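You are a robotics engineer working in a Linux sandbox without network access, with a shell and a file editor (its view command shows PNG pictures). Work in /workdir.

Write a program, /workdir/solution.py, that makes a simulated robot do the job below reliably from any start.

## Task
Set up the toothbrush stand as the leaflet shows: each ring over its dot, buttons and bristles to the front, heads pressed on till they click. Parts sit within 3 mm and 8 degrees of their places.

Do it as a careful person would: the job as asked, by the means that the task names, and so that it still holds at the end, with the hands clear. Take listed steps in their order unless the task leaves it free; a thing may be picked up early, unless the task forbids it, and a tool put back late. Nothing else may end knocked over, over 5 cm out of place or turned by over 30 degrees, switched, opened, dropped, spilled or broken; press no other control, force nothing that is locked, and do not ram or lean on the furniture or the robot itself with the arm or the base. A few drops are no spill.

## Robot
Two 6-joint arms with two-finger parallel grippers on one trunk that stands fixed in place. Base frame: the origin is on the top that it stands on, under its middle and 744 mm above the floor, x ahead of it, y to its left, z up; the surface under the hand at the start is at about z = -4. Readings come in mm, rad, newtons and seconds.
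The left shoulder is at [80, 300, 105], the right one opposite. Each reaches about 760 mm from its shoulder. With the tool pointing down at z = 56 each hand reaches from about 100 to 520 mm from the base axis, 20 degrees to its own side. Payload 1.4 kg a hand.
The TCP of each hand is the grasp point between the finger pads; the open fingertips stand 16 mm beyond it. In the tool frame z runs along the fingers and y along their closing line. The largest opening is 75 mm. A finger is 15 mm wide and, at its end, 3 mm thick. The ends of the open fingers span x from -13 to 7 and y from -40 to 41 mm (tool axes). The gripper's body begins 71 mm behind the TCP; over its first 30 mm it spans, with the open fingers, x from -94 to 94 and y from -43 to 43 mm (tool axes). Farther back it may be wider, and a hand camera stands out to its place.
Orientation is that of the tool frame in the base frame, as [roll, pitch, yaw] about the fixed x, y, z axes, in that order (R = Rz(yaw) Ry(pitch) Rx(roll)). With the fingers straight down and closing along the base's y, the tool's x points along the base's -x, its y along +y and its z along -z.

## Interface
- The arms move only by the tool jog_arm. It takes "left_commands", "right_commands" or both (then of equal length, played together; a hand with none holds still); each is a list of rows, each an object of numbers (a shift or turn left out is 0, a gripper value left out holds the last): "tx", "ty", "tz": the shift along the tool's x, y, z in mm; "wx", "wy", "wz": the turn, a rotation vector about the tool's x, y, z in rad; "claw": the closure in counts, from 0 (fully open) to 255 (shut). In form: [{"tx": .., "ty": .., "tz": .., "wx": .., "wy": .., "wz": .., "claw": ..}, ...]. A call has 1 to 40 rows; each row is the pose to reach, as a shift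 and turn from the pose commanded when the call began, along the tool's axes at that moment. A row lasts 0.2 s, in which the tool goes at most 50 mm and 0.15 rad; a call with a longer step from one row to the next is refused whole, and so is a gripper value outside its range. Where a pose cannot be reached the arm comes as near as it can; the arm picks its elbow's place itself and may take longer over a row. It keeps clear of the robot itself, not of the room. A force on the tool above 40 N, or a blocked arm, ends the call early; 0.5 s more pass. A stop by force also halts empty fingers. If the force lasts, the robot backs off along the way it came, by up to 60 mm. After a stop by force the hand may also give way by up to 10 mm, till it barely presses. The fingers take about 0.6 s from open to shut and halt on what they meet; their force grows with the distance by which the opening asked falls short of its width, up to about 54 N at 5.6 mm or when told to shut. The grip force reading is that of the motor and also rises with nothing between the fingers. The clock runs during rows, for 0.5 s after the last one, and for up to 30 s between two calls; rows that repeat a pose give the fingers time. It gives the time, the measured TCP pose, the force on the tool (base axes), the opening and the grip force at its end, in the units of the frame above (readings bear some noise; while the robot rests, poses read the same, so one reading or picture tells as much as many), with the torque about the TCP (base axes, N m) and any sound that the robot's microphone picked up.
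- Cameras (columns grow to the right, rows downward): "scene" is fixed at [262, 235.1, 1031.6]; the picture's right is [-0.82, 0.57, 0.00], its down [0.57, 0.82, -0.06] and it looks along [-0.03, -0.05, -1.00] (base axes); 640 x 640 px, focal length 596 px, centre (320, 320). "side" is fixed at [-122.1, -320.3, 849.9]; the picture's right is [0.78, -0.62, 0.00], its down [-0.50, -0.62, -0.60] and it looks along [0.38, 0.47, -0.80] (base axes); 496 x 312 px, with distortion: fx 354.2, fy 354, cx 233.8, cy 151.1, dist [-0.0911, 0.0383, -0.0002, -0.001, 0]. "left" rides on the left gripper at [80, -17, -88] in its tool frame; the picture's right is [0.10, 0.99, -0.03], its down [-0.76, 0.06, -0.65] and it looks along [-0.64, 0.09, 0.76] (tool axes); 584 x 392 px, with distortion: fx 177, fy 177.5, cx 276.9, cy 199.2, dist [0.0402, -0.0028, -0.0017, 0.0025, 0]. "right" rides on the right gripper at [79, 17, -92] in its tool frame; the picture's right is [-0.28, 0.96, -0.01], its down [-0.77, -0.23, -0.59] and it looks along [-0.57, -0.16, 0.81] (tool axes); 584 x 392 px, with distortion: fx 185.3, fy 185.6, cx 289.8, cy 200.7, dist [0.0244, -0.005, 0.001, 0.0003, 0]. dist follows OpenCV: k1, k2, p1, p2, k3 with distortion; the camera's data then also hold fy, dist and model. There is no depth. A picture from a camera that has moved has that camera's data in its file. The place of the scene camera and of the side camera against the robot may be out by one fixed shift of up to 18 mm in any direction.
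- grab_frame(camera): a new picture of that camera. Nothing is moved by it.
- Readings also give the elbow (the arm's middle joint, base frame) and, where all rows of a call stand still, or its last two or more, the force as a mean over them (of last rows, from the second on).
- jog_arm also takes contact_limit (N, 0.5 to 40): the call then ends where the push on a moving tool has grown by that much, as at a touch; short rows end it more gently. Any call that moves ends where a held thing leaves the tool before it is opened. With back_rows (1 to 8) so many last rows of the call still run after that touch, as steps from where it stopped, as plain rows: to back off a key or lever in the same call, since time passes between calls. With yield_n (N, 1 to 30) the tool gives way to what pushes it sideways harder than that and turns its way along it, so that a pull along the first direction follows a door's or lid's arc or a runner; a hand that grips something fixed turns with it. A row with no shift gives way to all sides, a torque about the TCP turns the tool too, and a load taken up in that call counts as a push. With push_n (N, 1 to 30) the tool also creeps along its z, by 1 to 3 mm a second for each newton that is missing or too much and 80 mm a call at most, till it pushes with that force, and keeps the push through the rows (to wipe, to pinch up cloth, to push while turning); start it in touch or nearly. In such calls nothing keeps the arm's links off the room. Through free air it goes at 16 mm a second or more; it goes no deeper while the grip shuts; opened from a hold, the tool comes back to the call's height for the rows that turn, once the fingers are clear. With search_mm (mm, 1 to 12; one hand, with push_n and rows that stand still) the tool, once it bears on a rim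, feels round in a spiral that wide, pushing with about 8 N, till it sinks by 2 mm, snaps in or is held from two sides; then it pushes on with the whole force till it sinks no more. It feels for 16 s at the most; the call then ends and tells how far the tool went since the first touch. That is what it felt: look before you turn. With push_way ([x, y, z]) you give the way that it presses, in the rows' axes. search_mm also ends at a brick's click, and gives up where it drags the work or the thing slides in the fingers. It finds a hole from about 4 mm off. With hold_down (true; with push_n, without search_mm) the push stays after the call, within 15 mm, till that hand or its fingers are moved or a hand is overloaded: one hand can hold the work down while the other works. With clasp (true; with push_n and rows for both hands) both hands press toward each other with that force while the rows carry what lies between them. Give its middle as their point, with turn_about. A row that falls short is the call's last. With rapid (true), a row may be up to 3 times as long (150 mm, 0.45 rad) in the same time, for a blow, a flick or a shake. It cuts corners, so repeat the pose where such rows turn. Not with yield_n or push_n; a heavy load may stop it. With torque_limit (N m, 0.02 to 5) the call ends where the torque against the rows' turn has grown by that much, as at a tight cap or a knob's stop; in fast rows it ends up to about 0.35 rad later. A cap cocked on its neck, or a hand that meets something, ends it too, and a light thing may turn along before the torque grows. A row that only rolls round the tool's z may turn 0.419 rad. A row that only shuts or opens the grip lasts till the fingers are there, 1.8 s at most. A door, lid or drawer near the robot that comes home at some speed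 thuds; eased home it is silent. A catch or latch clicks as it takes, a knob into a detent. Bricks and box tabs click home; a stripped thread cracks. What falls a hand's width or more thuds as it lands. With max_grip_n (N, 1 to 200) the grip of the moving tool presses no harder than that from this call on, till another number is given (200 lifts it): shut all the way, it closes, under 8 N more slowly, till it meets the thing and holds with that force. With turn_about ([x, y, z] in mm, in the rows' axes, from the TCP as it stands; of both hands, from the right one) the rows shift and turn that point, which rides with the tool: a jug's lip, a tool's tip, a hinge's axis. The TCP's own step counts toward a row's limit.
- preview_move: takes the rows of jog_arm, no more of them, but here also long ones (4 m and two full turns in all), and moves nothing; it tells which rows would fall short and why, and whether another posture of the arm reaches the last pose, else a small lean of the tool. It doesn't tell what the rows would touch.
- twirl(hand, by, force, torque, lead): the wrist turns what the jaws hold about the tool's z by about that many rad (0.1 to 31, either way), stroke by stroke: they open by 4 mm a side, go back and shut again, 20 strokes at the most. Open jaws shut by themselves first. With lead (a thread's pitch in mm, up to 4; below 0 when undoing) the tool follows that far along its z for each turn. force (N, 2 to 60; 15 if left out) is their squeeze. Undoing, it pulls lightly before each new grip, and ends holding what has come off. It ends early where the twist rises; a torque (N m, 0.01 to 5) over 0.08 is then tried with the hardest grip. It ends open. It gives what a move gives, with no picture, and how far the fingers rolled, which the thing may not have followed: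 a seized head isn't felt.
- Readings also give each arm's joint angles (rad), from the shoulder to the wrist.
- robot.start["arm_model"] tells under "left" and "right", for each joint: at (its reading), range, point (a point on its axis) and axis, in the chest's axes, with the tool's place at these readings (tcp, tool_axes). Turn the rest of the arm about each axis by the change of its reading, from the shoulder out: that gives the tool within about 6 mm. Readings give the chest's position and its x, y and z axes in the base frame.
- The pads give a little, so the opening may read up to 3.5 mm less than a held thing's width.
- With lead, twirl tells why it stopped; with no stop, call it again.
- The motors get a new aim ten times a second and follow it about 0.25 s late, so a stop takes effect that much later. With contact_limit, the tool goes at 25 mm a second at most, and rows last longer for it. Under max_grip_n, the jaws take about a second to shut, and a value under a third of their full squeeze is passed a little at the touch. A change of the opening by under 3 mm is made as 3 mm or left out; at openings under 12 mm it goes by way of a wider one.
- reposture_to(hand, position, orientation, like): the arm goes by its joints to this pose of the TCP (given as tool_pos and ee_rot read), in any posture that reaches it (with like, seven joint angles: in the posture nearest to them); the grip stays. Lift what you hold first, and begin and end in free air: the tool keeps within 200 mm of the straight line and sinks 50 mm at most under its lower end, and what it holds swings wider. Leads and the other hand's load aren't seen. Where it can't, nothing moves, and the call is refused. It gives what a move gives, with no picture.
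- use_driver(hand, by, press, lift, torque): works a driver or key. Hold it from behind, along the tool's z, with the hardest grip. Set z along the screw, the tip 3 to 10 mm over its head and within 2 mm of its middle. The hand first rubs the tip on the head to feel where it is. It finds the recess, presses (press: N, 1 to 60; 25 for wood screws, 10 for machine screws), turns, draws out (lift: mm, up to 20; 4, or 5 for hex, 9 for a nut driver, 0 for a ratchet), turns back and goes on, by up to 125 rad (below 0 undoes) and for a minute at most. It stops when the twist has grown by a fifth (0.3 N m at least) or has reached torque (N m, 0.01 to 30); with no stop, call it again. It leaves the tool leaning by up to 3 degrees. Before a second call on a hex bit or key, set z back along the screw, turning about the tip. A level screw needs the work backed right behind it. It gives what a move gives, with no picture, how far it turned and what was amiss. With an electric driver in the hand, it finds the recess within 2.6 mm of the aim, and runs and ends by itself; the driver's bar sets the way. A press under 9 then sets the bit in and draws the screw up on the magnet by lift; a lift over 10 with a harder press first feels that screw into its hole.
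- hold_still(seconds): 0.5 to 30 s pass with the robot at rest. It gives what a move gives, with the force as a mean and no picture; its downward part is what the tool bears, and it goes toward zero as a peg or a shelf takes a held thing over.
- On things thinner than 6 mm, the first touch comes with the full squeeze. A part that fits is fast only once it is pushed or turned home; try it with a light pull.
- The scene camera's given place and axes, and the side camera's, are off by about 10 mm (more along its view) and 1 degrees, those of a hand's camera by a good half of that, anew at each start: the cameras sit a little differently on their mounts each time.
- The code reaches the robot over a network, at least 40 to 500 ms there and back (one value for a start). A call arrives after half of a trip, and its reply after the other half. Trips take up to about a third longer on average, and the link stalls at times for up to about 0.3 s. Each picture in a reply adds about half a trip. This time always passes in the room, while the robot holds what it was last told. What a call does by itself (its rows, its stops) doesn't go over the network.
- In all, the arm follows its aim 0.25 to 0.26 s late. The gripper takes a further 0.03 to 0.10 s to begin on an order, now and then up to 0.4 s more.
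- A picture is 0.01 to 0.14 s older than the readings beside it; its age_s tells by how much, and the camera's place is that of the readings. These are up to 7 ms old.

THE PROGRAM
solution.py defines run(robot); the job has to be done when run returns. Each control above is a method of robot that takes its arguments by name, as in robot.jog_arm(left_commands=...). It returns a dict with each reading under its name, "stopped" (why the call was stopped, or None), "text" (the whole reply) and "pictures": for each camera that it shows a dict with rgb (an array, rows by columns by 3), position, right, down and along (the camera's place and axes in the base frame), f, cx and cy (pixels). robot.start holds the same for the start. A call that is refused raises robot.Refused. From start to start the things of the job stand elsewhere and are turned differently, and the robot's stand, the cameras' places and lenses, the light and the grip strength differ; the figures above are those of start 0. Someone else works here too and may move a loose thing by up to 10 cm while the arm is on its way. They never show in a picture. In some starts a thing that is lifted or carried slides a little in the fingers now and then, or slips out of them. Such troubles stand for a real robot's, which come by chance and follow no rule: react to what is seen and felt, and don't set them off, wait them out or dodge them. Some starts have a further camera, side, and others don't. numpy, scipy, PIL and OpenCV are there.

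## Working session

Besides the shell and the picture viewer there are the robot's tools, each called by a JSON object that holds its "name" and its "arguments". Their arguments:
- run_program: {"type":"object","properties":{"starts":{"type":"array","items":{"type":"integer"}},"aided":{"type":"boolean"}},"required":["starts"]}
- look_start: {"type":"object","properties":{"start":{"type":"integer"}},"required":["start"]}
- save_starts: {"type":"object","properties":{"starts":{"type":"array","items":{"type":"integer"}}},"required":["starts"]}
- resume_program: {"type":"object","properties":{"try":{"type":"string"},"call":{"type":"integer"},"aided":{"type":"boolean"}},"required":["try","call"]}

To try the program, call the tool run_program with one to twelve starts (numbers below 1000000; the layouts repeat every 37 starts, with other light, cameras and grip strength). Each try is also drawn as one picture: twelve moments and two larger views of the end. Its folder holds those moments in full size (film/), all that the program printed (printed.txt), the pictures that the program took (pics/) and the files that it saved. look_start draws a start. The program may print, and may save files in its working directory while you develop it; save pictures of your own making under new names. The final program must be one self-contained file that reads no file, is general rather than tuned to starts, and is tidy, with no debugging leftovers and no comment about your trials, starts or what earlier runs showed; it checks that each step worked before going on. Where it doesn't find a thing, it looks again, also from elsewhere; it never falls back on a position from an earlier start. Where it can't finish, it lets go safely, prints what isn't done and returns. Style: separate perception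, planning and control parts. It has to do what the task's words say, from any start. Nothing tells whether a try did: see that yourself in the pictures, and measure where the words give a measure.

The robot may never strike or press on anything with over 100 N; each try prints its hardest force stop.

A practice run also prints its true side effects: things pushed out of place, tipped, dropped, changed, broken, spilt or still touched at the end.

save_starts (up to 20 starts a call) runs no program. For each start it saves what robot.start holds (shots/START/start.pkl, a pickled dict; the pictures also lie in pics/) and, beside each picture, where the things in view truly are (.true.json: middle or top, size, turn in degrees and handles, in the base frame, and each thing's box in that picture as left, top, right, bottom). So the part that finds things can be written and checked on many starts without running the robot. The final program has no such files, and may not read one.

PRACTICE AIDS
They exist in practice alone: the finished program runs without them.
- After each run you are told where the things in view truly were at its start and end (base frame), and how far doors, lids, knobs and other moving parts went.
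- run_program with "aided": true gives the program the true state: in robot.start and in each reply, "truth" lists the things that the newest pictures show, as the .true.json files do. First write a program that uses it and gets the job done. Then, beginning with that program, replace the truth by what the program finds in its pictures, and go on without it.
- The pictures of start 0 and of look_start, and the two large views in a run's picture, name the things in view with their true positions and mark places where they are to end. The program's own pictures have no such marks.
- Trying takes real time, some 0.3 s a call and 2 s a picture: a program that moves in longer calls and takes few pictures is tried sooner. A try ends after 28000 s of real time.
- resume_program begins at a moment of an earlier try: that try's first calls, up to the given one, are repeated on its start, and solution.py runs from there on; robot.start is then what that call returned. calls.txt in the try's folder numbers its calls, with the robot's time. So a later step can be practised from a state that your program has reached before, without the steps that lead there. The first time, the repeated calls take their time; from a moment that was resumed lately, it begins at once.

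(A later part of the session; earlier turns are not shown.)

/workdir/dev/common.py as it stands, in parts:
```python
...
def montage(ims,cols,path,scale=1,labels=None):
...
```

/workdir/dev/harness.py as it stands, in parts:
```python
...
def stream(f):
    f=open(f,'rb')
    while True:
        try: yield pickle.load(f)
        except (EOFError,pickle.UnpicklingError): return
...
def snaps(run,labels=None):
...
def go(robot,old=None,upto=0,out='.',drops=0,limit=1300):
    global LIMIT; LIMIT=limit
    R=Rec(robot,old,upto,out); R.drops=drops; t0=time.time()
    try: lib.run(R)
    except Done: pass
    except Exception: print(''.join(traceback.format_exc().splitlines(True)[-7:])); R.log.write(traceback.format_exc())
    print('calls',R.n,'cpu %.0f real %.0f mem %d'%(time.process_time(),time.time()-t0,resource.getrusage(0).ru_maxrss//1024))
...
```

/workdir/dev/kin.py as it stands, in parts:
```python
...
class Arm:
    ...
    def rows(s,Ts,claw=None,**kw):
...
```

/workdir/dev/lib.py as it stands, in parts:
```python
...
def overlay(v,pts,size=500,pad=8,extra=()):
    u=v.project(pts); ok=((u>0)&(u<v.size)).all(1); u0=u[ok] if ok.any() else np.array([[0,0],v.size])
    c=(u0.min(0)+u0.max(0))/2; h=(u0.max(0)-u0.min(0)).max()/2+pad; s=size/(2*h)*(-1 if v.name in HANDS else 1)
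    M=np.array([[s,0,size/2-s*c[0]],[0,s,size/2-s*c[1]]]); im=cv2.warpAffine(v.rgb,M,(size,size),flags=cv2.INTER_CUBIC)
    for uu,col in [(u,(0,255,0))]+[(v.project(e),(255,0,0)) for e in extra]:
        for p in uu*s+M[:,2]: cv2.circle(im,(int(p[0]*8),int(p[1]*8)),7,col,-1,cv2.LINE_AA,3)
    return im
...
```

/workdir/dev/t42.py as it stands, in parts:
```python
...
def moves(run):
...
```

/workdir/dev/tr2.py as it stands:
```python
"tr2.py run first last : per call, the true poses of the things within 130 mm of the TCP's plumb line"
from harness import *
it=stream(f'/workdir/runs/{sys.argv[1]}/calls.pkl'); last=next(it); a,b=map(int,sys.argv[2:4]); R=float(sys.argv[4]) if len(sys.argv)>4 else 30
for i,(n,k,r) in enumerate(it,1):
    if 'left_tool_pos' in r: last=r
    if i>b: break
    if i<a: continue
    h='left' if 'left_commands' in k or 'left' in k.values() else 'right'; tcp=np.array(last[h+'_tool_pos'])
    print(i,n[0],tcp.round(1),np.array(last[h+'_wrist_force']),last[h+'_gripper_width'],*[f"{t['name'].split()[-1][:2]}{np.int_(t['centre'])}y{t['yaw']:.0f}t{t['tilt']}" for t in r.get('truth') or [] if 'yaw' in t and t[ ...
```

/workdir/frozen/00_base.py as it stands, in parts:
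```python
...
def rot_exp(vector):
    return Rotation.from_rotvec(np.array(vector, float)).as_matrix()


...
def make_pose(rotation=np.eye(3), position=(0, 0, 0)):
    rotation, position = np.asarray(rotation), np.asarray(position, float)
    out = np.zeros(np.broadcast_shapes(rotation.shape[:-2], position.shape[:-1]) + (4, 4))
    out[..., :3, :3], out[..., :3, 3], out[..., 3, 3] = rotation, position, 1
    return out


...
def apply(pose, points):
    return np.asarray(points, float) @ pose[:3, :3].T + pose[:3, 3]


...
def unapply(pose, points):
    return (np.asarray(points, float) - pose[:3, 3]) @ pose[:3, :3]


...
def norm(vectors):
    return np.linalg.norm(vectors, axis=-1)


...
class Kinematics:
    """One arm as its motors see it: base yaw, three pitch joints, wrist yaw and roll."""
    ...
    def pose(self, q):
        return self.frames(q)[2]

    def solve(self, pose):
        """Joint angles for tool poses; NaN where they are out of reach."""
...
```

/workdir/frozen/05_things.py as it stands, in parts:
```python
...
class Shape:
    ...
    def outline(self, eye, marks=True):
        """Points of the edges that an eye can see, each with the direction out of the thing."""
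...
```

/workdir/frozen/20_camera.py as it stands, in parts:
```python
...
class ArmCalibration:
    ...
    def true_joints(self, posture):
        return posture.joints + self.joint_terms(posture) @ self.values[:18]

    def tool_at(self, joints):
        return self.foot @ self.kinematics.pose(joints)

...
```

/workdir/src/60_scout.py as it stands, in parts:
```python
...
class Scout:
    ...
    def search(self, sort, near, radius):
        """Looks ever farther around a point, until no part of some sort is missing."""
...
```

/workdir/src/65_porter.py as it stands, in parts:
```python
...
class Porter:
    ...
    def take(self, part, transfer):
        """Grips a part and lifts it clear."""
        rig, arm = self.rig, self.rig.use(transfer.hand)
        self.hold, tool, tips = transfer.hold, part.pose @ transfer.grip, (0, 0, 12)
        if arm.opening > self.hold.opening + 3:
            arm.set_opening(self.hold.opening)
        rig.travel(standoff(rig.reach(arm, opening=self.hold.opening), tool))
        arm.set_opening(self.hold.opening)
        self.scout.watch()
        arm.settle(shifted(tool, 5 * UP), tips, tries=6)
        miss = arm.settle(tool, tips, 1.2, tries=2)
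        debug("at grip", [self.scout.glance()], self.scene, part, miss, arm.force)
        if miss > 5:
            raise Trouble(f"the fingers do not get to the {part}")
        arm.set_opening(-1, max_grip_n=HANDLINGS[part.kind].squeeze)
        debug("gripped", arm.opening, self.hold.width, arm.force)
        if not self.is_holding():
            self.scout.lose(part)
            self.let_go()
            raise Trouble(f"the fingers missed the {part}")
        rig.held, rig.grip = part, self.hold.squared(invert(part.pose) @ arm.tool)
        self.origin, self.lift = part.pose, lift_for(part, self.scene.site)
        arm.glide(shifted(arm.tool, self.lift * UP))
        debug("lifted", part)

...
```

```bash
cd /workdir/dev && grep -ah " hover\| lifted" ../runs/02[145]_start{0,2,4,9,7,1}/log.txt 2>/dev/null >/dev/null; for r in ../runs/02[145]_*; do grep -a " hover\| lifted" $r/log.txt | python3 -c "
import sys,re
for l in sys.stdin:
    m=re.search(r'\{d\[(.*?)\](.*?)\}',l)
    if not m: continue
    d=list(map(float,m[1].split())); t=int(m[2].split('t')[-1]); 
    if (sum(x*x for x in d)**.5>5.5 or 5<t<80): print('$r'[8:],l.strip()[:130])
"; done
```

```text
021_start2 211 hover white handle [329 356 101] y103 t6 s0.61 {d[-1.8  3.  26.5] dy13 t6} 21.30
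021_start4 90 lifted white handle [271 350 104] y-136 t1 s0.50 {d[ 1.7  0.6 21.1] dy4 t1}
021_start4 92 hover white handle [265   1 137] y171 t1 s0.50 {d[ 0.9 -1.6 21. ] dy4 t0} 19.60
021_start4 196 hover white handle [256 334 113] y-136 t3 s0.50 {d[-2.5  3.1 19.9] dy4 t11} 19.60
021_start4 443 lifted white handle [406 328 104] y2 t0 s0.61 {d[-1.7  1.1 12.4] dy-3 t7}
021_start4 446 hover white handle [268   4 135] y171 t1 s0.61 {d[ 0.1  0.4 13.3] dy-4 t8} 21.10
021_start4 560 hover white handle [394 331 103] y2 t3 s0.61 {d[-2.5 -4.9 10.3] dy-4 t10} 21.00
021_start4 662 hover white handle [401 326  97] y3 t3 s0.61 {d[-4.7 -4.4  4.6] dy7 t10} 21.30
021_start4 758 hover white handle [403 325  95] y3 t2 s0.61 {d[-5.1 -4.   4.4] dy7 t10} 21.10
021_start4 1507 hover mint cup [245 -60  80] y-16 t0 s0.46 {d[ 3.4  8.6 -1.4] t18} 47.50
021_start9 122 hover white handle [274  82 140] y179 t4 s0.79 {d[-1.5 -6.  29.3] dy4 t20} 20.10
021_start9 434 hover yellow ring [276 323  25] y0 t6 s0.62 {d[-0.9  0.9  2.6] t6} 18.90
024_start0 369 lifted white head [ 268 -234   72] y99 t1 s0.59 {d[ 5.8 -2.4 28.8] dy-2 t13}
024_start0 371 hover white head [288 100 234] y173 t1 s0.59 {d[ 1.9  5.8 28.6] dy-2 t13} 12.60
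024_start0 728 hover white head [ 228 -145   59] y-172 t2 s0.88 {d[-3.1 -0.2 16. ] dy4 t5} 11.90
025_start0 93 lifted white handle [272 416  84] y-157 t0 s0.53 {d[  1.9   1.2 -23.8] dy0 t1}
025_start0 129 lifted white handle [346 407  83] y46 t0 s0.69 {d[ -2.1   0.  -27.5] dy-0 t1}
025_start0 162 lifted white handle [420 398  83] y131 t0 s0.66 {d[  0.8   0.7 -25.3] dy1 t2}
025_start0 193 lifted white handle [295 153 102] y113 t0 s0.66 {d[ -1.5   0.5 -32. ] dy-0 t1}
025_start0 227 lifted yellow ring [254 345  12] y0 t0 s0.92 {d[ -3.   -1.  -14.1] t0}
025_start0 260 lifted teal ring [408 319  11] y0 t0 s0.91 {d[ -2.    0.1 -12.5] t0}
025_start0 291 lifted pink ring [330 289  12] y0 t0 s0.91 {d[ -2.9  -0.4 -13.1] t0}
025_start0 327 lifted white head [ 356 -207   44] y106 t0 s0.69 {d[ -1.4  -0.6 -27.2] dy0 t0}
025_start0 368 lifted white head [ 266 -236   44] y100 t0 s0.80 {d[  1.6  -0.7 -23.4] dy0 t0}
025_start0 390 lifted white head [ 231 -126   44] y148 t0 s0.90 {d[  1.9  -4.6 -11. ] dy-1 t1}
025_start0 434 lifted white head [ 213 -207   44] y177 t0 s0.78 {d[  1.   -0.6 -22.7] dy0 t0}
025_start0 455 lifted white head [ 231 -126   44] y-128 t0 s0.94 {d[  0.7   0.6 -23. ] dy1 t0}
025_start0 498 lifted blue cover [119  16  12] y0 t0 s0.76 {d[ -0.3   1.2 -14. ] t1}
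025_start0 530 lifted blue cover [ 228 -256   21] y0 t0 s0.90 {d[  0.6  -0.3 -14.1] t1}
025_start0 568 lifted blue cover [430 -11  20] y0 t0 s0.79 {d[  0.6  -0.3 -11.2] t1}
025_start0 603 lifted mint cup [421 142  46] y0 t0 s0.76 {d[ 0.1 -1.  -7.4] t2}
025_start0 638 lifted mint cup [ 438 -122   45] y0 t0 s0.83 {d[ 1.3  0.4 -8.9] t2}
025_start2 87 lifted white handle [386 359  74] y142 t0 s0.67 {d[  2.7   0.9 -23.4] dy0 t1}
025_start2 120 lifted white handle [314 372  74] y103 t0 s0.66 {d[ -2.5  -1.4 -27.6] dy1 t1}
025_start2 150 lifted white handle [315  66  92] y-152 t0 s0.66 {d[  1.9  -1.1 -31.9] dy1 t1}
025_start2 180 lifted white handle [456 347  74] y48 t0 s0.63 {d[ -0.2   0.6 -26.5] dy1 t1}
025_start2 212 lifted white handle [324 119  92] y-145 t0 s0.63 {d[  2.4  -1.4 -31.9] dy0 t1}
025_start2 249 lifted yellow ring [456 255   6] y0 t0 s0.89 {d[ 0.5  0.2 -8.3] t1}
025_start2 282 lifted teal ring [289 309   6] y0 t0 s0.96 {d[ -1.   -0.4 -15.2] t1}
025_start2 312 lifted pink ring [340 267   6] y0 t0 s0.88 {d[  0.4   0.  -15.1] t0}
025_start2 343 lifted white head [ 288 -208   37] y143 t0 s0.75 {d[  0.9  -0.6 -22.4] dy0 t1}
025_start2 388 lifted white head [ 355 -256   37] y162 t0 s0.64 {d[  7.4   1.1 -22. ] dy-7 t2}
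025_start2 433 lifted white head [ 210 -202   37] y124 t0 s0.59 {d[ -0.6  -1.5 -24.2] dy0 t0}
025_start2 486 lifted blue cover [137 -93   6] y0 t0 s0.61 {d[  1.2  -2.4 -10.1] t1}
025_start2 521 lifted blue cover [ 329 -155   14] y0 t0 s0.65 {d[  0.7   1.5 -13.1] t0}
025_start2 553 lifted blue cover [ 369 -124   14] y0 t0 s0.73 {d[ -1.    1.  -14.9] t0}
025_start2 576 lifted blue cover [ 373 -104   12] y26 t90 s0.87 {d[ -0.3   0.5 -12.1] t90}
025_start2 595 lifted blue cover [ 334 -154   12] y90 t89 s0.71 {d[ -1.8   0.9 -11.9] t90}
025_start2 597 hover blue cover [303  13 248] y80 t0 s0.71 {d[-0.6  1.8  7.4] t179} 21.10
025_start2 705 lifted blue cover [ 331 -156   12] y-89 t89 s0.58 {d[  1.3   2.3 -12.8] t89}
025_start2 741 lifted mint cup [498 136  38] y0 t0 s0.87 {d[ 1.8 -2.1 -7.6] t2}
025_start2 776 lifted mint cup [431 -50  39] y0 t0 s0.71 {d[ 3.9  3.  -4.5] t2}
025_start3 87 lifted white handle [407 407  85] y-120 t0 s0.55 {d[  3.    1.8 -22.4] dy-1 t1}
025_start3 122 lifted white handle [479 393  84] y-101 t0 s0.62 {d[  2.7   2.  -20.2] dy1 t1}
025_start3 155 lifted white handle [333 421  85] y-30 t0 s0.73 {d[  2.5   3.8 -26.7] dy-0 t1}
025_start3 186 lifted yellow ring [363 317  14] y0 t0 s0.90 {d[ -2.5   0.5 -14.2] t0}
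025_start3 221 lifted teal ring [322 344  13] y0 t0 s0.99 {d[  1.3   2.6 -14. ] t0}
025_start3 252 lifted pink ring [455 266  13] y0 t0 s0.84 {d[-1.   0.8 -8.7] t1}
025_start3 284 lifted white head [ 318 -201   45] y-176 t0 s0.81 {d[  0.2   1.7 -24. ] dy0 t1}
025_start3 329 lifted white head [ 233 -204   46] y153 t0 s0.81 {d[ -1.5   0.2 -25.3] dy-1 t0}
025_start3 352 lifted white head [139 -64  36] y141 t0 s0.84 {d[ -0.5  -0.3 -19.7] dy-2 t1}
025_start3 400 lifted white head [ 374 -228   45] y157 t0 s0.83 {d[ -0.2  -1.5 -21.2] dy0 t1}
025_start3 454 lifted blue cover [124  37  13] y0 t0 s0.75 {d[ -1.9   1.2 -14.6] t0}
025_start3 483 lifted blue cover [ 370 -145   22] y0 t0 s0.66 {d[  0.5   1.3 -14.7] t0}
025_start3 517 lifted blue cover [ 413 -101   22] y0 t0 s0.83 {d[ -1.8  -1.3 -13.8] t1}
025_start3 545 lifted mint cup [430  -1  47] y0 t0 s0.80 {d[ 0.7  2.1 -9. ] t1}
025_start3 587 lifted mint cup [200 330  25] y-175 t86 s0.79 {d[ -3.    1.  -12.3] t86}
025_start3 616 lifted mint cup [187 582  24] y-90 t86 s0.42 {d[ -0.3   1.6 -13. ] t86}
025_start4 89 lifted white handle [338 338  80] y-120 t0 s0.64 {d[  1.9   1.5 -24.2] dy1 t1}
025_start4 118 lifted white handle [270 349  80] y-139 t0 s0.54 {d[  1.6   0.8 -25.9] dy-1 t2}
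025_start4 155 lifted white handle [407 326  80] y1 t0 s0.59 {d[ -0.1   1.1 -26.2] dy0 t1}
025_start4 158 hover white handle [285  93 147] y171 t3 s0.59 {d[ -2.3 -14.6  30.7] dy6 t10} 20.60
025_start4 1025 lifted yellow ring [415 236  13] y0 t0 s0.82 {d[  0.3   1.6 -11.7] t0}
025_start4 1078 lifted teal ring [332 307  13] y0 t0 s0.74 {d[  1.9  -0.3 -12.9] t0}
025_start4 1113 lifted white head [ 318 -217   43] y-136 t0 s0.82 {d[  1.5   2.1 -21.1] dy-2 t1}
025_start4 1200 lifted white head [ 181 -203   43] y-156 t0 s0.73 {d[  0.5   0.3 -24.7] dy0 t1}
025_start4 1243 lifted blue cover [  -6 -128   13] y0 t0 s0.64 {d[ -0.4   0.  -16.7] t1}
025_start4 1276 lifted blue cover [ 337 -185   21] y0 t0 s0.62 {d[ -1.5  -0.8 -15.8] t0}
025_start7 91 lifted white handle [232 458  82] y50 t0 s0.73 {d[  2.6   1.  -25.8] dy-0 t1}
025_start7 123 lifted white handle [306 466  83] y-127 t0 s0.56 {d[  1.4   2.1 -27.4] dy-2 t1}
025_start7 158 lifted white handle [158 451  83] y63 t0 s0.64 {d[ -0.4  -0.8 -27.5] dy0 t1}
025_start7 191 lifted yellow ring [191 360  11] y0 t0 s0.90 {d[ -3.3  -1.6 -14.9] t1}
025_start7 222 lifted teal ring [315 391  11] y0 t0 s0.96 {d[ -1.3  -0.7 -16. ] t0}
025_start7 246 lifted teal ring [320 208  11] y0 t0 s0.92 {d[ -2.4   0.5 -12.9] t0}
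025_start7 275 lifted pink ring [236 386  11] y0 t0 s0.92 {d[ -4.1  -0.7 -14.8] t1}
025_start7 310 lifted white head [ 377 -139   43] y154 t0 s0.77 {d[  1.6  -0.9 -22.2] dy-1 t1}
025_start7 357 lifted white head [ 231 -153   43] y130 t0 s0.62 {d[ -8.4  -0.2 -22.7] dy7 t1}
025_start7 465 lifted white head [ 285 -145   43] y166 t0 s0.59 {d[ -3.6   0.9 -21.8] dy-102 t1}
025_start7 657 lifted blue cover [ 314 -232   11] y0 t0 s0.56 {d[ -1.6   0.5 -11.5] t0}
025_start7 700 lifted blue cover [ 222 -206   19] y0 t0 s0.73 {d[ -2.4  -0.3 -13.6] t2}
025_start7 739 lifted mint cup [396 164  45] y0 t0 s0.85 {d[ 2.6 -0.5 -9.6] t1}
025_start7 741 hover mint cup [221 269  87] y103 t0 s0.85 {d[0.5 3.7 5.6] t6} 50.10
025_start7 843 lifted mint cup [349  21  45] y0 t0 s0.85 {d[ -0.2  -0.1 -11.7] t0}
025_start7 1021 lifted mint cup [271 352  44] y0 t180 s0.85 {d[ -2.6  -0.5 -12.7] t179}
025_start7 1048 lifted mint cup [278 -79  31] y-30 t85 s0.83 {d[-3.2 -2.5 -9.1] t87}
025_start9 93 lifted white handle [300 391  76] y-26 t0 s0.69 {d[ -1.5   0.  -24.6] dy-0 t1}
025_start9 146 lifted white handle [229 392  76] y46 t0 s0.83 {d[ -3.5  -1.  -27.6] dy1 t1}
025_start9 149 hover white handle [276  95 128] y179 t1 s0.83 {d[-2.2  1.3  5.3] dy-1 t1} 22.60
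025_start9 181 lifted white handle [371 389  76] y103 t0 s0.79 {d[ -3.3  -0.6 -24.6] dy1 t1}
025_start9 210 lifted yellow ring [275 301   9] y0 t0 s0.84 {d[ -2.4  -0.7 -13.4] t0}
025_start9 241 lifted teal ring [348 321   8] y0 t0 s0.96 {d[ -3.3  -1.4 -15.7] t0}
025_start9 270 lifted pink ring [278 368   9] y0 t0 s0.84 {d[ -2.7  -0.9 -13.3] t1}
025_start9 304 lifted white head [ 211 -227   40] y158 t0 s0.86 {d[  1.7  -0.5 -22.3] dy0 t1}
025_start9 348 lifted white head [ 287 -189   39] y-128 t0 s0.87 {d[ -1.3   0.7 -24.7] dy2 t0}
025_start9 397 lifted white head [ 341 -186   39] y164 t0 s0.65 {d[  0.3  -0.1 -22.7] dy-0 t1}
025_start9 445 lifted blue cover [191 -27  17] y0 t0 s0.63 {d[-1.9 -1.8 -8.6] t1}
025_start9 475 lifted blue cover [ 335 -142   17] y0 t0 s0.80 {d[ -0.8   1.9 -12.6] t0}
025_start9 499 lifted blue cover [ 417 -105   17] y0 t0 s0.79 {d[ -2.6  -0.7 -12.2] t0}
025_start9 531 lifted blue cover [432  66  15] y-64 t90 s0.76 {d[ -1.1   0.2 -14.3] t89}
025_start9 559 lifted blue cover [ 231 -123   16] y-30 t89 s0.76 {d[ -2.2  -1.1 -13.2] t89}
025_start9 591 lifted mint cup [439 189  40] y0 t0 s0.75 {d[ 1.9 -1.8 -8.6] t1}
025_start9 707 lifted mint cup [431 208  41] y0 t0 s0.69 {d[ 1.7 -2.6 -8.6] t0}
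025_start9 815 lifted mint cup [424 211  41] y0 t0 s0.55 {d[  2.2  -1.3 -10.3] t1}
025_start9 888 lifted mint cup [442  19  41] y0 t0 s0.88 {d[ 3.1 -3.8 -4.2] t2}
025_start9 928 lifted mint cup [390 344  28] y-2 t85 s0.85 {d[ -4.2  -1.4 -10.5] t86}
025_start9 958 lifted mint cup [392 193  28] y90 t85 s0.83 {d[ -0.5  -0.9 -11.3] t86}
```

```bash
cd /workdir/dev && sed -i 's/        debug("lifted", part)/        debug("lifted", rig.track_held(), part, arm.opening)/' ../src/65_porter.py && awk '($1>=336 && $1<=357)||($1>=440 && $1<=466)' ../runs/025_start7/log.txt | grep -v "lower\|press"| cut -c1-150; grep -a "verify white head" ../runs/025_start7/log.txt;  python tr2.py 025_start7 348 357 | cut -c1-200; awk '($1>=366 && $1<=388)' ../runs/025_start2/log.txt | grep -v "lower\|press"| cut -c1-150;  python tr2.py 025_start2 380 388 | cut -c1-200
```

```text
338 examine white head [239 201 194] y-175 t0 s0.77 {d[ 1.1 -1.3  2.2] dy-2 t1}
338    found white head [239 202 194] y-174 t1 s0.72 {d[ 0.8 -0.1  1.8] dy-1 t1}
338 verify white head (left) 0.12 0.53
343 examine white head [ 231 -153   44] y132 t0 s0.62 {d[ 0.9 -1.3  1.5] dy2 t0}
343    found white head [ 230 -153   43] y130 t0 s0.62 {d[ 0.4 -1.1  1.2] dy-0 t0}
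343 plan white head (middle) right 4.68 True
346 watch
355 at grip white head [ 231 -153   43] y130 t0 s0.62 {d[ 0.6 -1.2  1.3] dy-0 t0} 4.66 [ 1.  -0.7  1.6]
356 gripped 13.40 14.96 [0.7 0.7 0.2]
357 lifted white head [ 231 -153   43] y130 t0 s0.62 {d[ -8.4  -0.2 -22.7] dy7 t1}
441 examine white head [243 145 191] y-174 t1 s0.62 {d[ 0.  -0.5 -1.6] dy8 t1}
441    found white head [244 146 193] y179 t0 s0.35 {d[ 1.   0.1 -0.1] dy1 t1}
446 examine white head [243 145 191] y-174 t1 s0.62 {d[ 0.  -0.5 -1.6] dy8 t1}
446    found white head [244 145 193] y178 t1 s0.53 {d[ 1.  -0.8  0.2] dy0 t1}
446 verify white head (middle) -0.54 -7.04
450 examine white head [ 285 -145   44] y-89 t0 s0.75 {d[-0.1  1.4  1.7] dy-1 t0}
450    found white head [ 286 -145   43] y166 t0 s0.59 {d[0.6 0.6 1. ] dy-106 t0}
450 plan white head (right) right 3.84 True
454 watch
463 at grip white head [ 285 -145   43] y166 t0 s0.59 {d[0.4 0.9 1.2] dy-106 t0} 1.86 [ 0.4 -1.5  2.6]
464 gripped 13.70 14.96 [1.5 0.  0.1]
465 lifted white head [ 285 -145   43] y166 t0 s0.59 {d[ -3.6   0.9 -21.8] dy-102 t1}
338 verify white head (left) 0.12 0.53
446 verify white head (middle) -0.54 -7.04
581 verify white head (right) -0.31 18.34
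348 j [ 229.7 -162.8   20.9] [ 1.6 -0.9 -0.8] 32.8 he[ 230 -152   42]y-140t0 
349 j [ 230.1 -163.2   21. ] [-0.5  0.7 -0.6] 32.8 he[ 230 -152   42]y-140t0 
350 j [ 230.8 -162.5   22.8] [-0.4 -0.4 -1.3] 32.8 he[ 230 -152   42]y-140t0 
351 j [ 231.2 -163.    22.7] [-0.1 -0.5 -0.4] 32.8 he[ 230 -152   42]y-140t0 
352 j [ 230.8 -162.6   22.7] [-0.4  0.3  0.3] 32.8 he[ 230 -152   42]y-140t0 
353 j [ 232.3 -161.8   17.9] [ 0.6 -0.9  1.1] 32.8 he[ 230 -152   42]y-140t0 
354 j [ 232.1 -161.8   17.9] [ 1.  -0.7  1.6] 32.8 he[ 230 -152   42]y-140t0 
355 g [ 232.1 -161.8   17.9] [ 1.  -0.7  1.6] 32.8 he[ 230 -152   42]y-140t0 
356 j [ 232.2 -162.1   17.9] [0.7 0.7 0.2] 13.4 he[ 234 -154   42]y-147t1 
357 j [ 237.6 -162.6   42.2] [-0.5  0.1 -0.7] 13.4 he[ 239 -153   66]y-147t1 
375 examine white head [322 119 181] y170 t0 s0.75 {d[-0.7  0.1  0.5] dy0 t0}
375    found white head [325 118 182] y170 t1 s0.64 {d[ 1.7 -0.8  2.1] dy0 t0}
375 verify white head (left) -0.05 0.48
380 examine white head [ 355 -256   37] y163 t0 s0.72 {d[1.  0.1 1.6] dy-0 t0}
380    found white head [ 356 -256   37] y162 t0 s0.64 {d[1.5 0.1 2.1] dy-1 t0}
380 plan white head (middle) right 3.35 True
383 watch
386 at grip white head [ 355 -256   37] y162 t0 s0.64 {d[1.4 0.1 2. ] dy-1 t0} 0.54 [0.3 0.2 0.3]
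387 gripped 12.80 14.44 [-1.8  0.1  2.3]
388 lifted white head [ 355 -256   37] y162 t0 s0.64 {d[  7.4   1.1 -22. ] dy-7 t2}
380 g [ 387.8 -222.2  122.3] [ 0.2 -0.5  1.2] 33.2 
381 j [ 344.4 -302.5   62.9] [-0.4  1.1  0. ] 33.2 
382 j [ 344.  -302.4   62.9] [-0.7  0.4  0.4] 33.2 
383 g [ 344.  -302.4   62.9] [-0.7  0.4  0.4] 33.2 
384 j [ 352.9 -260.6   25. ] [ 0.9 -0.9  1.7] 33.2 he[ 354 -256   35]y-107t0 
385 j [ 353.3 -261.4   20.5] [0.3 0.2 0.3] 33.2 he[ 354 -256   35]y-107t0 
386 g [ 353.3 -261.4   20.5] [0.3 0.2 0.3] 33.2 he[ 354 -256   35]y-107t0 
387 j [ 348.  -260.5   20.4] [-1.8  0.1  2.3] 12.8 he[ 349 -257   35]y-101t1 
388 j [ 347.4 -259.7   44.6] [-0.9 -0.1 -1.5] 12.8 he[ 348 -257   59]y-101t2 
```

```bash
cd /workdir/dev && sed -n 40,46p lib.py; sed -n 115,118p lib.py; grep -n "def montage" -A8 *.py | head -12; cat > t60.py <<'EOF'
from harness import *
ims=[]
for run,ns in (('025_start7',(343,355,450,581)),('025_start2',(380,386))):
    cl=None
    for l,n,V,S,p,T in snaps(run):
        if l=='survey': cl=[c for c,t in S.clutter if len(c)==8 and norm(c[0]-c[4])<12]
        if n in ns and l in('examine','at grip'):
            for v in V[-2:]:
                pts=apply(p.pose,p.shape.outline(unapply(p.pose,v.eye))[0])
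                pts=np.vstack([pts[::3]]+[c for c in cl if norm(c[0]-p.pose[:3,3])<60])
                ims.append(overlay(v,pts,300,20))
montage(ims,5,'a.png',1)
EOF
python t60.py
```

```text
def overlay(v,pts,size=500,pad=8,extra=()):
    u=v.project(pts); ok=((u>0)&(u<v.size)).all(1); u0=u[ok] if ok.any() else np.array([[0,0],v.size])
    c=(u0.min(0)+u0.max(0))/2; h=(u0.max(0)-u0.min(0)).max()/2+pad; s=size/(2*h)*(-1 if v.name in HANDS else 1)
    M=np.array([[s,0,size/2-s*c[0]],[0,s,size/2-s*c[1]]]); im=cv2.warpAffine(v.rgb,M,(size,size),flags=cv2.INTER_CUBIC)
    for uu,col in [(u,(0,255,0))]+[(v.project(e),(255,0,0)) for e in extra]:
        for p in uu*s+M[:,2]: cv2.circle(im,(int(p[0]*8),int(p[1]*8)),7,col,-1,cv2.LINE_AA,3)
    return im
def nearviews(V,p,n=8):
    return sorted([v for v in V if v.shows(v.project(p),8) and unapply(v.pose,p)[2]>30],key=lambda v:v.pixel_size(p))[:n]
def showfit(shape,P,v,size=300,pad=8):
    return overlay(v,apply(P,shape.outline(unapply(P,v.eye))[0]),size,pad)
common.py:12:def montage(ims,cols,path,scale=1,labels=None):
common.py-13-    ims=[np.ascontiguousarray(i) for i in ims]
common.py-14-    if scale!=1: ims=[cv2.resize(i,None,fx=scale,fy=scale,interpolation=cv2.INTER_CUBIC if scale>1 else cv2.INTER_AREA) for i in ims]
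common.py-15-    h=max(i.shape[0] for i in ims); w=max(i.shape[1] for i in ims); rows=-(-len(ims)//cols)
common.py-16-    W=np.zeros((rows*h,cols*w,3),np.uint8)
common.py-17-    for k,i in enumerate(ims):
common.py-18-        W[(k//cols)*h:(k//cols)*h+i.shape[0],(k%cols)*w:(k%cols)*w+i.shape[1]]=i
common.py-19-        if labels is not None: cv2.putText(W,str(labels[k]),((k%cols)*w+3,(k//cols)*h+14),0,0.5,(0,255,0),1)
common.py-20-    Image.fromarray(W).save('/workdir/pics/'+path)
```

View /workdir/pics/a.png

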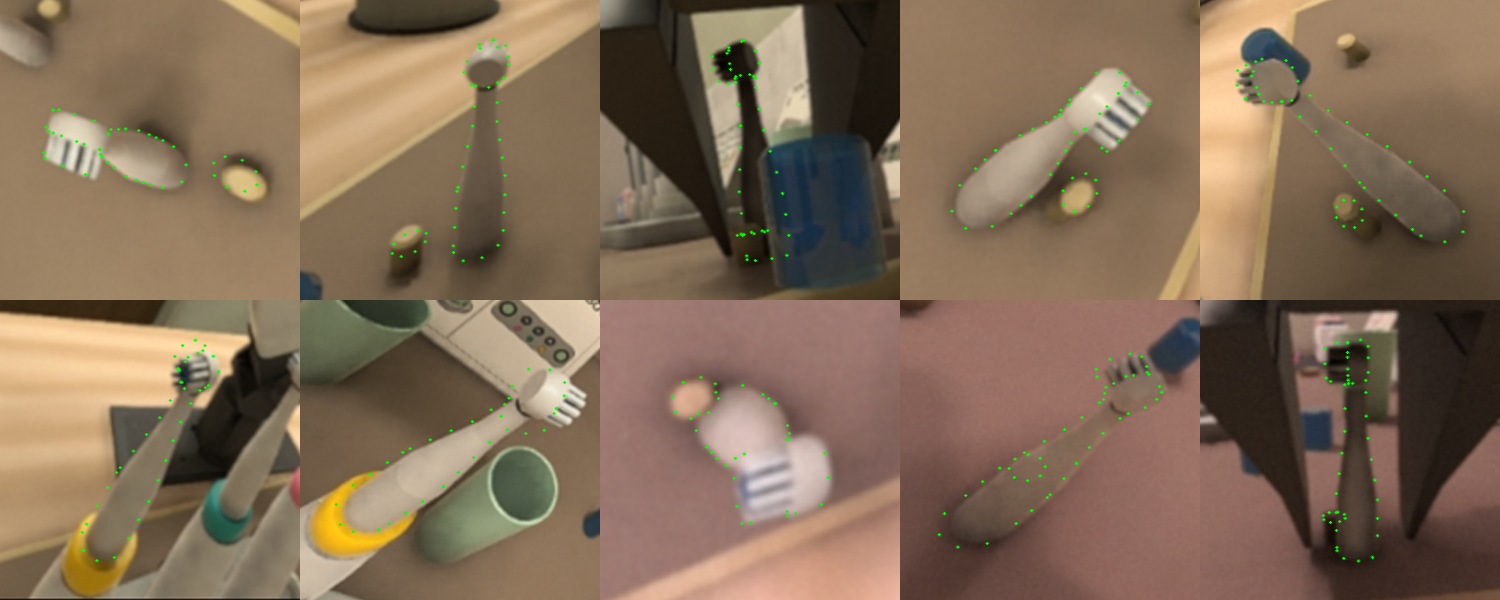

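```bash
cd /workdir/dev && cat > t61.py <<'EOF'
"replays a run; prints joint misses of follow() for calls a..b"
from harness import *
import harness
a,b=int(sys.argv[2]),int(sys.argv[3]); old=Arm.follow
def follow(s,W,*x,**k):
    before=s.true_joints; old(s,W,*x,**k)
    if a<=s.robot.n<=b: print(s.robot.n,'move',(1e3*(W[-1]-before)).round().astype(int),'miss',(1e3*(s.true_joints-W[-1])).round().astype(int),'pull',(1e3*(s.command-s.joints)).round().astype(int),'mm',(s.tool-s.calibration.tool_at(W[-1]))[:3,3].round(1),s.force, s.true_joints.round(2) if s.robot.n==a else '')
Arm.follow=follow
go(None,sys.argv[1],b+1,'/tmp/replay')
EOF
python t61.py 025_start7 344 357; grep -n "class ArmCalibration" -A62 ../src/*.py | cut -d- -f3- | head -80
```

```text
../src/20_camera.py:96:class ArmCalibration:
    """Where an arm's fingers and camera truly are for given joint readings.

    The values are the joints' offsets, their sag per N m, their backlash, the error of the
    camera's mount and that of the arm's foot. Readings are taken to be about right in the home pose.
    """

    EXPECTED = np.r_[np.zeros(6), 1e-3 * np.array([0, 1.0, 1.4, 4, 15, 0, -2.7, -0.6, -0.5, -0.5, -1.1, -1.2]),
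                     np.zeros(10), -0.017, 0]
    SPREAD = np.r_[1e-3 * np.array([7, 9, 11, 40, 35, 50, 0.01, 0.4, 1, 3, 6, 1, 0.7, 0.3, 0.3, 0.4, 0.6, 0.5]),
                   6, 6, 11, 0.012, 0.012, 0.012, 2, 2, 1.5, 0.003, 0.005, 0.001]
    SCATTER = 1e-3 * np.array([1.2, 0.6, 0.7, 1.2, 1.2, 1.2])
    HOME = (338, 0, 18)
    REST_PULL = 1e-3 * np.array([0, -1, 1, -2, 0, 0])

    def __init__(self, kinematics, mount):
        self.kinematics = kinematics
        self.stated_mount = mount
        self.values = self.EXPECTED.copy()
        self.levelling = np.eye(4)
        self.home = kinematics.solve(make_pose(rot_y(np.pi), kinematics.base + self.HOME))
        points, axes, tool = kinematics.frames(self.home)
        self.home_slopes = np.cross(axes, tool[:3, 3] - points).T

    @property
    def mount(self):
        return self.stated_mount @ make_pose(rot_exp(self.values[21:24]), self.values[18:21])

    @property
    def sag(self):
        return self.values[6:12]

    @property
    def foot(self):
        read, true = self.kinematics.pose([self.home, self.home + self.values[:6]])[:, :3, 3]
        tilt = turned_about(self.kinematics.base, self.values[27:30])
        return self.levelling @ shifted(tilt, self.values[24:27] + read - true)

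    def joint_terms(self, posture):
        side = np.clip((posture.pull - self.REST_PULL) / 0.004, -1, 1)
        return np.hstack([np.eye(6), np.diag(self.kinematics.gravity(posture.joints)), np.diag(side)])

    def true_joints(self, posture):
        return posture.joints + self.joint_terms(posture) @ self.values[:18]

    def tool_at(self, joints):
        return self.foot @ self.kinematics.pose(joints)

    def joints_for(self, tool):
        return self.kinematics.solve(invert(self.foot) @ tool)

    def motor_joints(self, joints):
        return joints - self.values[:6]

    def slack(self, joints):
        return self.kinematics.slack(self.motor_joints(joints)) - 0.015

    def camera_with_slopes(self, posture, scatter):
        """The camera's pose, and its shift and turn per calibration value and per joint."""
        points, axes, flange = self.kinematics.frames(self.true_joints(posture) + scatter)
        camera = self.foot @ flange @ self.mount
        eye, rotation = camera[:3, 3], camera[:3, :3]
        by_joint = np.vstack([np.cross(axes, eye - points).T, axes.T])Traceback (most recent call last):
  File "/workdir/dev/t61.py", line 9, in <module>
    go(None,sys.argv[1],b+1,'/tmp/replay')
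    ~~^^^^^^^^^^^^^^^^^^^^^^^^^^^^^^^^^^^^
  File "/workdir/dev/harness.py", line 75, in go
    R=Rec(robot,old,upto,out); R.drops=drops; t0=time.time()
  File "/workdir/dev/harness.py", line 15, in __init__
    s.r=robot; s.old=stream(f'/workdir/runs/{old}/calls.pkl') if old else None; s.upto=upto; s.n=0; s.f=open(out+'/calls.pkl','wb'); s.log=open(out+'/log.txt','w',buffering=1); s.snap=open(out+'/snaps.pkl','wb')
                                                                                                        ~~~~^^^^^^^^^^^^^^^^^^^^^^^
FileNotFoundError: [Errno 2] No such file or directory: '/tmp/replay/calls.pkl'
```

```bash
cd /workdir/dev && mkdir -p /tmp/replay && python t61.py 025_start7 344 357
```

```text
[224] teal ring (middle): the left arm was stopped: stopped in row 13 (left hand): the held thing left the tool; the commanded pose is n
344 move [-308 -598  645 -316  -90  719] miss [-10  28   5 -25  -1  -9] pull [ 17 -39  14  13   3  17] mm [ 3.9 -1.5 -4.1] [ 1.  -0.6  0.9] [ 0.05 -0.67  2.65  0.76 -0.75 -1.  ]
347 move [ 276  105  121 -424  132  306] miss [-18  30   0 -13  -7 -18] pull [ 28 -27  17   7  20  28] mm [ 2.9 -2.5 -4. ] [ 0.9 -1.2  1.5] 
348 move [ 18 -30   0  13   7  18] miss [-11  26   1 -11  -1  -7] pull [ 21 -41   0  27  17  20] mm [ 1.6 -1.9 -4. ] [ 1.6 -0.9 -0.8] 
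349 move [ 11 -26  -1  11   1   7] miss [-13  25   1 -11   0  -6] pull [ 23 -42 -12  30  14  20] mm [ 1.9 -2.4 -4.1] [-0.5  0.7 -0.6] 
350 move [ 13 -25  -1  11   0   6] miss [-12  19   0 -11  -3 -10] pull [ 23 -36 -15  29   8  23] mm [ 2.5 -1.7 -2.2] [-0.4 -0.4 -1.3] 
351 move [ 12 -19   0  11   3  10] miss [-14  18   0 -12  -2  -8] pull [ 25 -35   4  31  18  22] mm [ 3.3 -2.1 -1.9] [-0.1 -0.5 -0.4] 
352 move [ 14 -18   0  12   2   8] miss [-12  18   0 -11  -3  -9] pull [ 23 -35   3  30  19  23] mm [ 2.8 -1.7 -2. ] [-0.4  0.3  0.3] 
353 move [ 13  -5  17 -18   3   9] miss [-10  22  -1 -22   0  -5] pull [ 20 -39  18  18  16  19] mm [ 4.4 -0.9 -1.6] [ 0.6 -0.9  1.1] 
354 move [ 10 -22   1  22   0   5] miss [-10  22  -1 -21   0  -6] pull [ 20 -39  12  40  -1  19] mm [ 4.3 -1.  -1.7] [ 1.  -0.7  1.6] 
357 move [ -1 -57 -84 141   0  -1] miss [ -9  25  -5 -17   0  -5] pull [  8 -42 -12  36  -1   9] mm [ 4.9 -0.6 -1.2] [-0.5  0.1 -0.7] 
calls 358 cpu 67 real 67 mem 425
```

```bash
cd /workdir/dev && python t61.py 025_start7 296 470 > /tmp/o.txt; awk 'NR%3==0' /tmp/o.txt | sed 's/move \[[^]]*\]//' | cut -c1-110
```

```text
300  miss [ -1 -14  12 -11   3  -2] pull [ -4  25   5  -5 -13  -7] mm [-0.4 -0.9  4.1] [-0.5  0.4  1.2] 
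303  miss [ 2 -8  5 -3  2  0] pull [  0  24 -24  15 -11  -8] mm [0.7 0.5 2.9] [-2.   2.3 -0.5] 
306  miss [ 1 -5 -6  1  1 -1] pull [  1  20  17 -11   5  10] mm [ 1.1 -1.1  4.4] [ 0.3 -0.3  0.8] 
311  miss [-5 -5 -5  8 -2 -4] pull [10 -4 17  6 16 13] mm [-2.2 -0.4  2. ] [ 1.7 -0.4  1.2] 
315  miss [-5  3 -2  0 -1 -2] pull [  1 -11  16 -11  -6  13] mm [-0.  -0.9 -0.1] [1.4 0.6 1.1] 
334  miss [ 6 10 -4 13  3  9] pull [  2   5 -14  -2  12   2] mm [-1.   0.4 -0.2] [-1.2 -0.6 -1.7] 
339  miss [23 10  0 -2 15 12] pull [-12  -1 -14 -12 -25  -3] mm [-1.7  2.7 -1.5] [ 1.  -0.6 -0.9] 
344  miss [-10  28   5 -25  -1  -9] pull [ 17 -39  14  13   3  17] mm [ 3.9 -1.5 -4.1] [ 1.  -0.6  0.9] 
349  miss [-13  25   1 -11   0  -6] pull [ 23 -42 -12  30  14  20] mm [ 1.9 -2.4 -4.1] [-0.5  0.7 -0.6] 
352  miss [-12  18   0 -11  -3  -9] pull [ 23 -35   3  30  19  23] mm [ 2.8 -1.7 -2. ] [-0.4  0.3  0.3] 
357  miss [ -9  25  -5 -17   0  -5] pull [  8 -42 -12  36  -1   9] mm [ 4.9 -0.6 -1.2] [-0.5  0.1 -0.7] 
361  miss [-7 10 -7 10 -3 -5] pull [ 17 -27  27 -18 -10  19] mm [ 2.6 -1.3 -2.8] [1.5 1.4 1.8] 
364  miss [ -6  10 -19  19   3  -4] pull [ 16 -27  39 -27 -14  18] mm [ 2.6 -1.8 -0.2] [1.9 2.4 1. ] 
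367  miss [ -6  18 -18  13   1  -6] pull [ 16 -35  38 -35 -14  19] mm [ 3.7 -0.3 -3.8] [2.8 1.7 1.3] 
370  miss [-6  3 -5  2  0 -3] pull [ 16 -17 -15  11  17  17] mm [ 3.2 -0.7  0. ] [-0.8 -1.1  0.1] 
374  miss [ -2  21  -1   3   2 -10] pull [ 12 -38  20 -22 -15  23] mm [ 2.6  0.7 -9.6] [1.9 0.4 1.4] 
377  miss [-2 18 -3 -2 -2 -9] pull [ 12 -35  22 -18 -10  22] mm [ 2.2  1.9 -6.9] [1.9 2.  0.5] 
405  miss [-6 -9  2  1  3 -2] pull [  8  21 -24  16  14   7] mm [ 2.1 -2.3  3.2] [-2.8 -1.7 -1.3] 
408  miss [ -6  14 -10   8  -2 -11] pull [ 17 -31  30 -32   3  25] mm [ 3.5 -0.4 -3.6] [1.4 1.6 1.1] 
411  miss [ -6   5   3 -12  -6  -4] pull [ 17 -23  18 -12  22  18] mm [ 3.6  1.2 -2.1] [0.9 1.2 1.5] 
415  miss [ -5   2 -13   7   6  -2] pull [ 15  11  -5   5 -16  10] mm [ 3.1 -1.2  1.8] [-2.1 -2.8 -1.5] 
418  miss [-3 14 -5  1  3 -3] pull [ 14 -31  -8 -15 -14  17] mm [ 2.9  0.5 -5.4] [ 0.9 -0.1  0.1] 
421  miss [-4 14 -7  0 -2 -2] pull [ 14 -31  23 -16 -10  16] mm [ 2.6  1.1 -4.2] [2.5 1.7 1.5] 
438  miss [-11  -3   7  -4  -1  -7] pull [  5  12  14 -15 -13  21] mm [ 4.8 -3.3 -0.6] [-1.2  0.3  1. ] 
443  miss [ -7 -13   9  -4  -8 -12] pull [  0  17   6 -10  22  14] mm [-2.9  0.  -0.2] [ 0.8 -0.1  0.3] 
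449  miss [ 4 -5 -8 10  3  3] pull [ -8  17  19 -22  14   7] mm [1.8 0.3 4. ] [-0.2 -0.2  0.9] 
455  miss [ -7   4 -10   0  -4  -6] pull [ 18   1  23 -12  12  19] mm [ 4.  -0.1  1.7] [ 0.1 -0.9  0.3] 
458  miss [-5  6 -6  5 -1 -6] pull [ 16 -23  -3  10  10  20] mm [ 1.3 -0.9 -0.1] [ 0.1 -1.1 -0.8] 
461  miss [-4 14 -8  9  2 -5] pull [ 14  -9  28 -21 -10  19] mm [ 0.5 -1.4 -1.8] [-0.2 -2.1  3.5] 
466  miss [-7 -1  2  5  0 -8] pull [17  3 -7  4  9 21] mm [ 2.1 -2.4 -0.3] [-2.  -1.9 -2.5] 
470  miss [-6 10 12 -8 -2 -4] pull [ 16 -27 -18  15   9  18] mm [ 2.5 -0.3 -6.9] [0.3 1.1 0.7] 
```

```bash
cd /workdir/dev && cat t42.py; python - <<'EOF'
import re,numpy as np
R=[(int(l.split()[0]),)+tuple(np.array(x.split(),float) for x in re.findall(r'\[(.*?)\]',l)[:3]) for l in open('/tmp/o.txt') if ' move ' in l]
for a,b in((296,333),(334,360),(361,400),(401,440),(441,470)):
    m=np.array([r[1] for r in R if a<=r[0]<=b]); e=np.array([r[2] for r in R if a<=r[0]<=b]); p=np.array([r[3] for r in R if a<=r[0]<=b]); act=m+e
    print(a,b,[(int(np.median(p[act[:,j]>3,j])),int(np.median(p[act[:,j]<-3,j]))) for j in range(6)])
EOF
```

```text
from harness import *
def moves(run):
    it=stream(f'/workdir/runs/{run}/calls.pkl'); s=next(it); K={h:Kinematics(s,h) for h in HANDS}; C={h:rd(s,h) for h in HANDS}; Q={h:K[h].solve(C[h]) for h in HANDS}
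    for i,(n,k,r) in enumerate(it,1):
        if n=='grab_frame': continue
        h='left' if 'left_commands' in k or 'left' in k.values() else 'right'; rows=k.get(h+'_commands',[]); c0=K[h].solve(C[h]); path=None
        if n=='reposture_to': C[h]=make_pose(Rotation.from_euler('xyz',k['orientation']).as_matrix(),k['position'])
        elif rows:
            P=np.array([C[h]@make_pose(rot_exp([w['wx'],w['wy'],w['wz']]),[w['tx'],w['ty'],w['tz']]) for w in rows]); path=K[h].solve(P); C[h]=P[-1]
        q=K[h].solve(rd(r,h)); c=K[h].solve(C[h]); yield i,h,K[h],Q[h],q,c0,c,path,r; Q[h]=q
if __name__=='__main__':
    f=lambda x:'['+' '.join('%5.0f'%(1e3*v) for v in x)+']'
    for i,h,K,q0,q,c0,c,path,r in moves(sys.argv[1]):
        ex=[k+': '+str(v)[:90] for k,v in r.items() if ' ' in k and not any(w in k for w in('joint angles','chest','allow','mean'))]
        if eval(sys.argv[2]): print(i,h[0],'dc',f(c-c0),'dq',f(q-q0),'pull',f(c-q),K.gravity(q)[1:5].round(1),ex or '')
296 333 [(5, -1), (23, -8), (16, -18), (6, -11), (12, -13), (8, -6)]
334 360 [(14, 8), (-1, -36), (17, -13), (2, -12), (14, -11), (17, 9)]
numpy/_core/fromnumeric.py:3860: RuntimeWarning: Mean of empty slice.
  return _methods._mean(a, axis=axis, dtype=dtype,
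numpy/_core/_methods.py:144: RuntimeWarning: invalid value encountered in scalar divide
  ret = ret.dtype.type(ret / rcount)
Traceback (most recent call last):
  File "<stdin>", line 5, in <module>
ValueError: cannot convert float NaN to integer
```

```bash
cd /workdir/dev && cat > t62.py <<'EOF'
"per run and arm: half dead band and centre of pulls for small moves, in windows"
from t42 import *
import warnings; warnings.simplefilter('ignore')
for run in sys.argv[1:]:
    M=[(i,h,q-q0,c-q,n) for i,h,K,q0,q,c0,c,path,r in moves(run) if 'left_tool_pos' in r for n in [path is None]] if 0 else []
    it=stream(f'/workdir/runs/{run}/calls.pkl'); s=next(it); K={h:Kinematics(s,h) for h in HANDS}; C={h:rd(s,h) for h in HANDS}; Q={h:K[h].solve(C[h]) for h in HANDS}
    for i,(n,k,r) in enumerate(it,1):
        if n in('grab_frame','preview_move'): continue
        h='left' if 'left_commands' in k or 'left' in k.values() else 'right'; rows=k.get(h+'_commands',[])
        if n=='reposture_to': C[h]=make_pose(Rotation.from_euler('xyz',k['orientation']).as_matrix(),k['position'])
        else: w=rows[-1]; C[h]=C[h]@make_pose(rot_exp([w['wx'],w['wy'],w['wz']]),[w['tx'],w['ty'],w['tz']])
        q=K[h].solve(rd(r,h)); c=K[h].solve(C[h])
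        if norm(np.array(r[h+'_wrist_force']))<4: M.append((i,h,q-Q[h],c-q))
        Q[h]=q
    for h in HANDS:
        A=[m for m in M if m[1]==h and m[0]>75]
        for w in np.array_split(np.arange(len(A)),max(1,min(len(A)//70,3))):
            d=np.array([A[j][2] for j in w]); p=1e3*np.array([A[j][3] for j in w])
            up=np.array([np.median(p[(d[:,j]>.003)&(d[:,j]<.15),j]) for j in range(6)]); dn=np.array([np.median(p[(d[:,j]<-.003)&(d[:,j]>-.15),j]) for j in range(6)])
            print(run,h[0],A[w[0]][0],A[w[-1]][0],'half',((up-dn)/2).round(),'centre',((up+dn)/2).round())
EOF
python t62.py 025_start7 025_start0 025_start9 024_start7
```

```text
025_start7 l 77 309 half [ 5.  9. 14.  9. 12.  8.] centre [ 2. -0. -2. -1.  1.  2.]
025_start7 l 310 902 half [ 5.  8. 15.  9. 10.  9.] centre [-0.  1. -4. -1.  1.  0.]
025_start7 l 903 1301 half [6. 5. 2. 8. 9. 8.] centre [-0.  2. 11. -3. -1.  0.]
025_start7 r 76 489 half [ 4. 21. 13. 14. 12.  5.] centre [12. -9.  5. -1.  1. 13.]
025_start7 r 490 695 half [ 5.  9.  9. 18.  8.  8.] centre [ 12. -15.   4.   7.   3.   8.]
025_start7 r 696 1288 half [ 5. 13. 16. 11.  9.  6.] centre [ 10. -10.  -2.   7.  -1.  10.]
025_start0 l 77 198 half [ 4.  9. 14. 10. 11.  9.] centre [ 1. -1. -5. -4.  2.  1.]
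025_start0 l 199 323 half [ 6. 12. 12. 12. 10.  8.] centre [ 2. -1. -4.  1.  1.  2.]
025_start0 l 324 657 half [ 5.  9. 13. 15. 10.  8.] centre [ 1.  1. -5.  3.  3. -1.]
025_start0 r 76 531 half [ 4. 11. 13. 11.  8.  6.] centre [-0. -2. -2. -0.  0.  1.]
025_start0 r 533 660 half [ 4. 16. 12. 14.  7.  9.] centre [-1. -3. -1. -1.  1.  1.]
025_start9 l 77 448 half [ 5. 12. 14. 10. 11.  6.] centre [-1.  0. -4. -0. -1.  1.]
025_start9 l 449 776 half [ 4. 12. 10.  8. 13.  9.] centre [ 11.  18. -33.   9.  10.  -5.]
025_start9 l 778 999 half [ 8. 16. 13. 12. 11. 10.] centre [ -1.   7.   2.  -9.   5. -25.]
025_start9 r 76 467 half [ 4. 13. 13. 12. 12.  8.] centre [ 0. -2. -2. -2. -1.  0.]
025_start9 r 469 1002 half [ 5. 15. 12. 13. 11.  9.] centre [-2. -1. -2. -2. -1. -0.]
024_start7 l 77 213 half [ 6.  9. 13.  9. 12.  7.] centre [ 1. -2. -3. -2.  2.  1.]
024_start7 l 215 482 half [ 5. 10. 12. 10.  9.  8.] centre [ 1. -2.  2. -2. -0.  1.]
024_start7 l 484 618 half [ 5.  8. 12.  8. 10.  6.] centre [ 2.  2. -2.  1.  1.  3.]
024_start7 r 76 625 half [ 5. 15. 14. 12. 10.  5.] centre [ 1. -4. -2. -0. -1. -1.]
```

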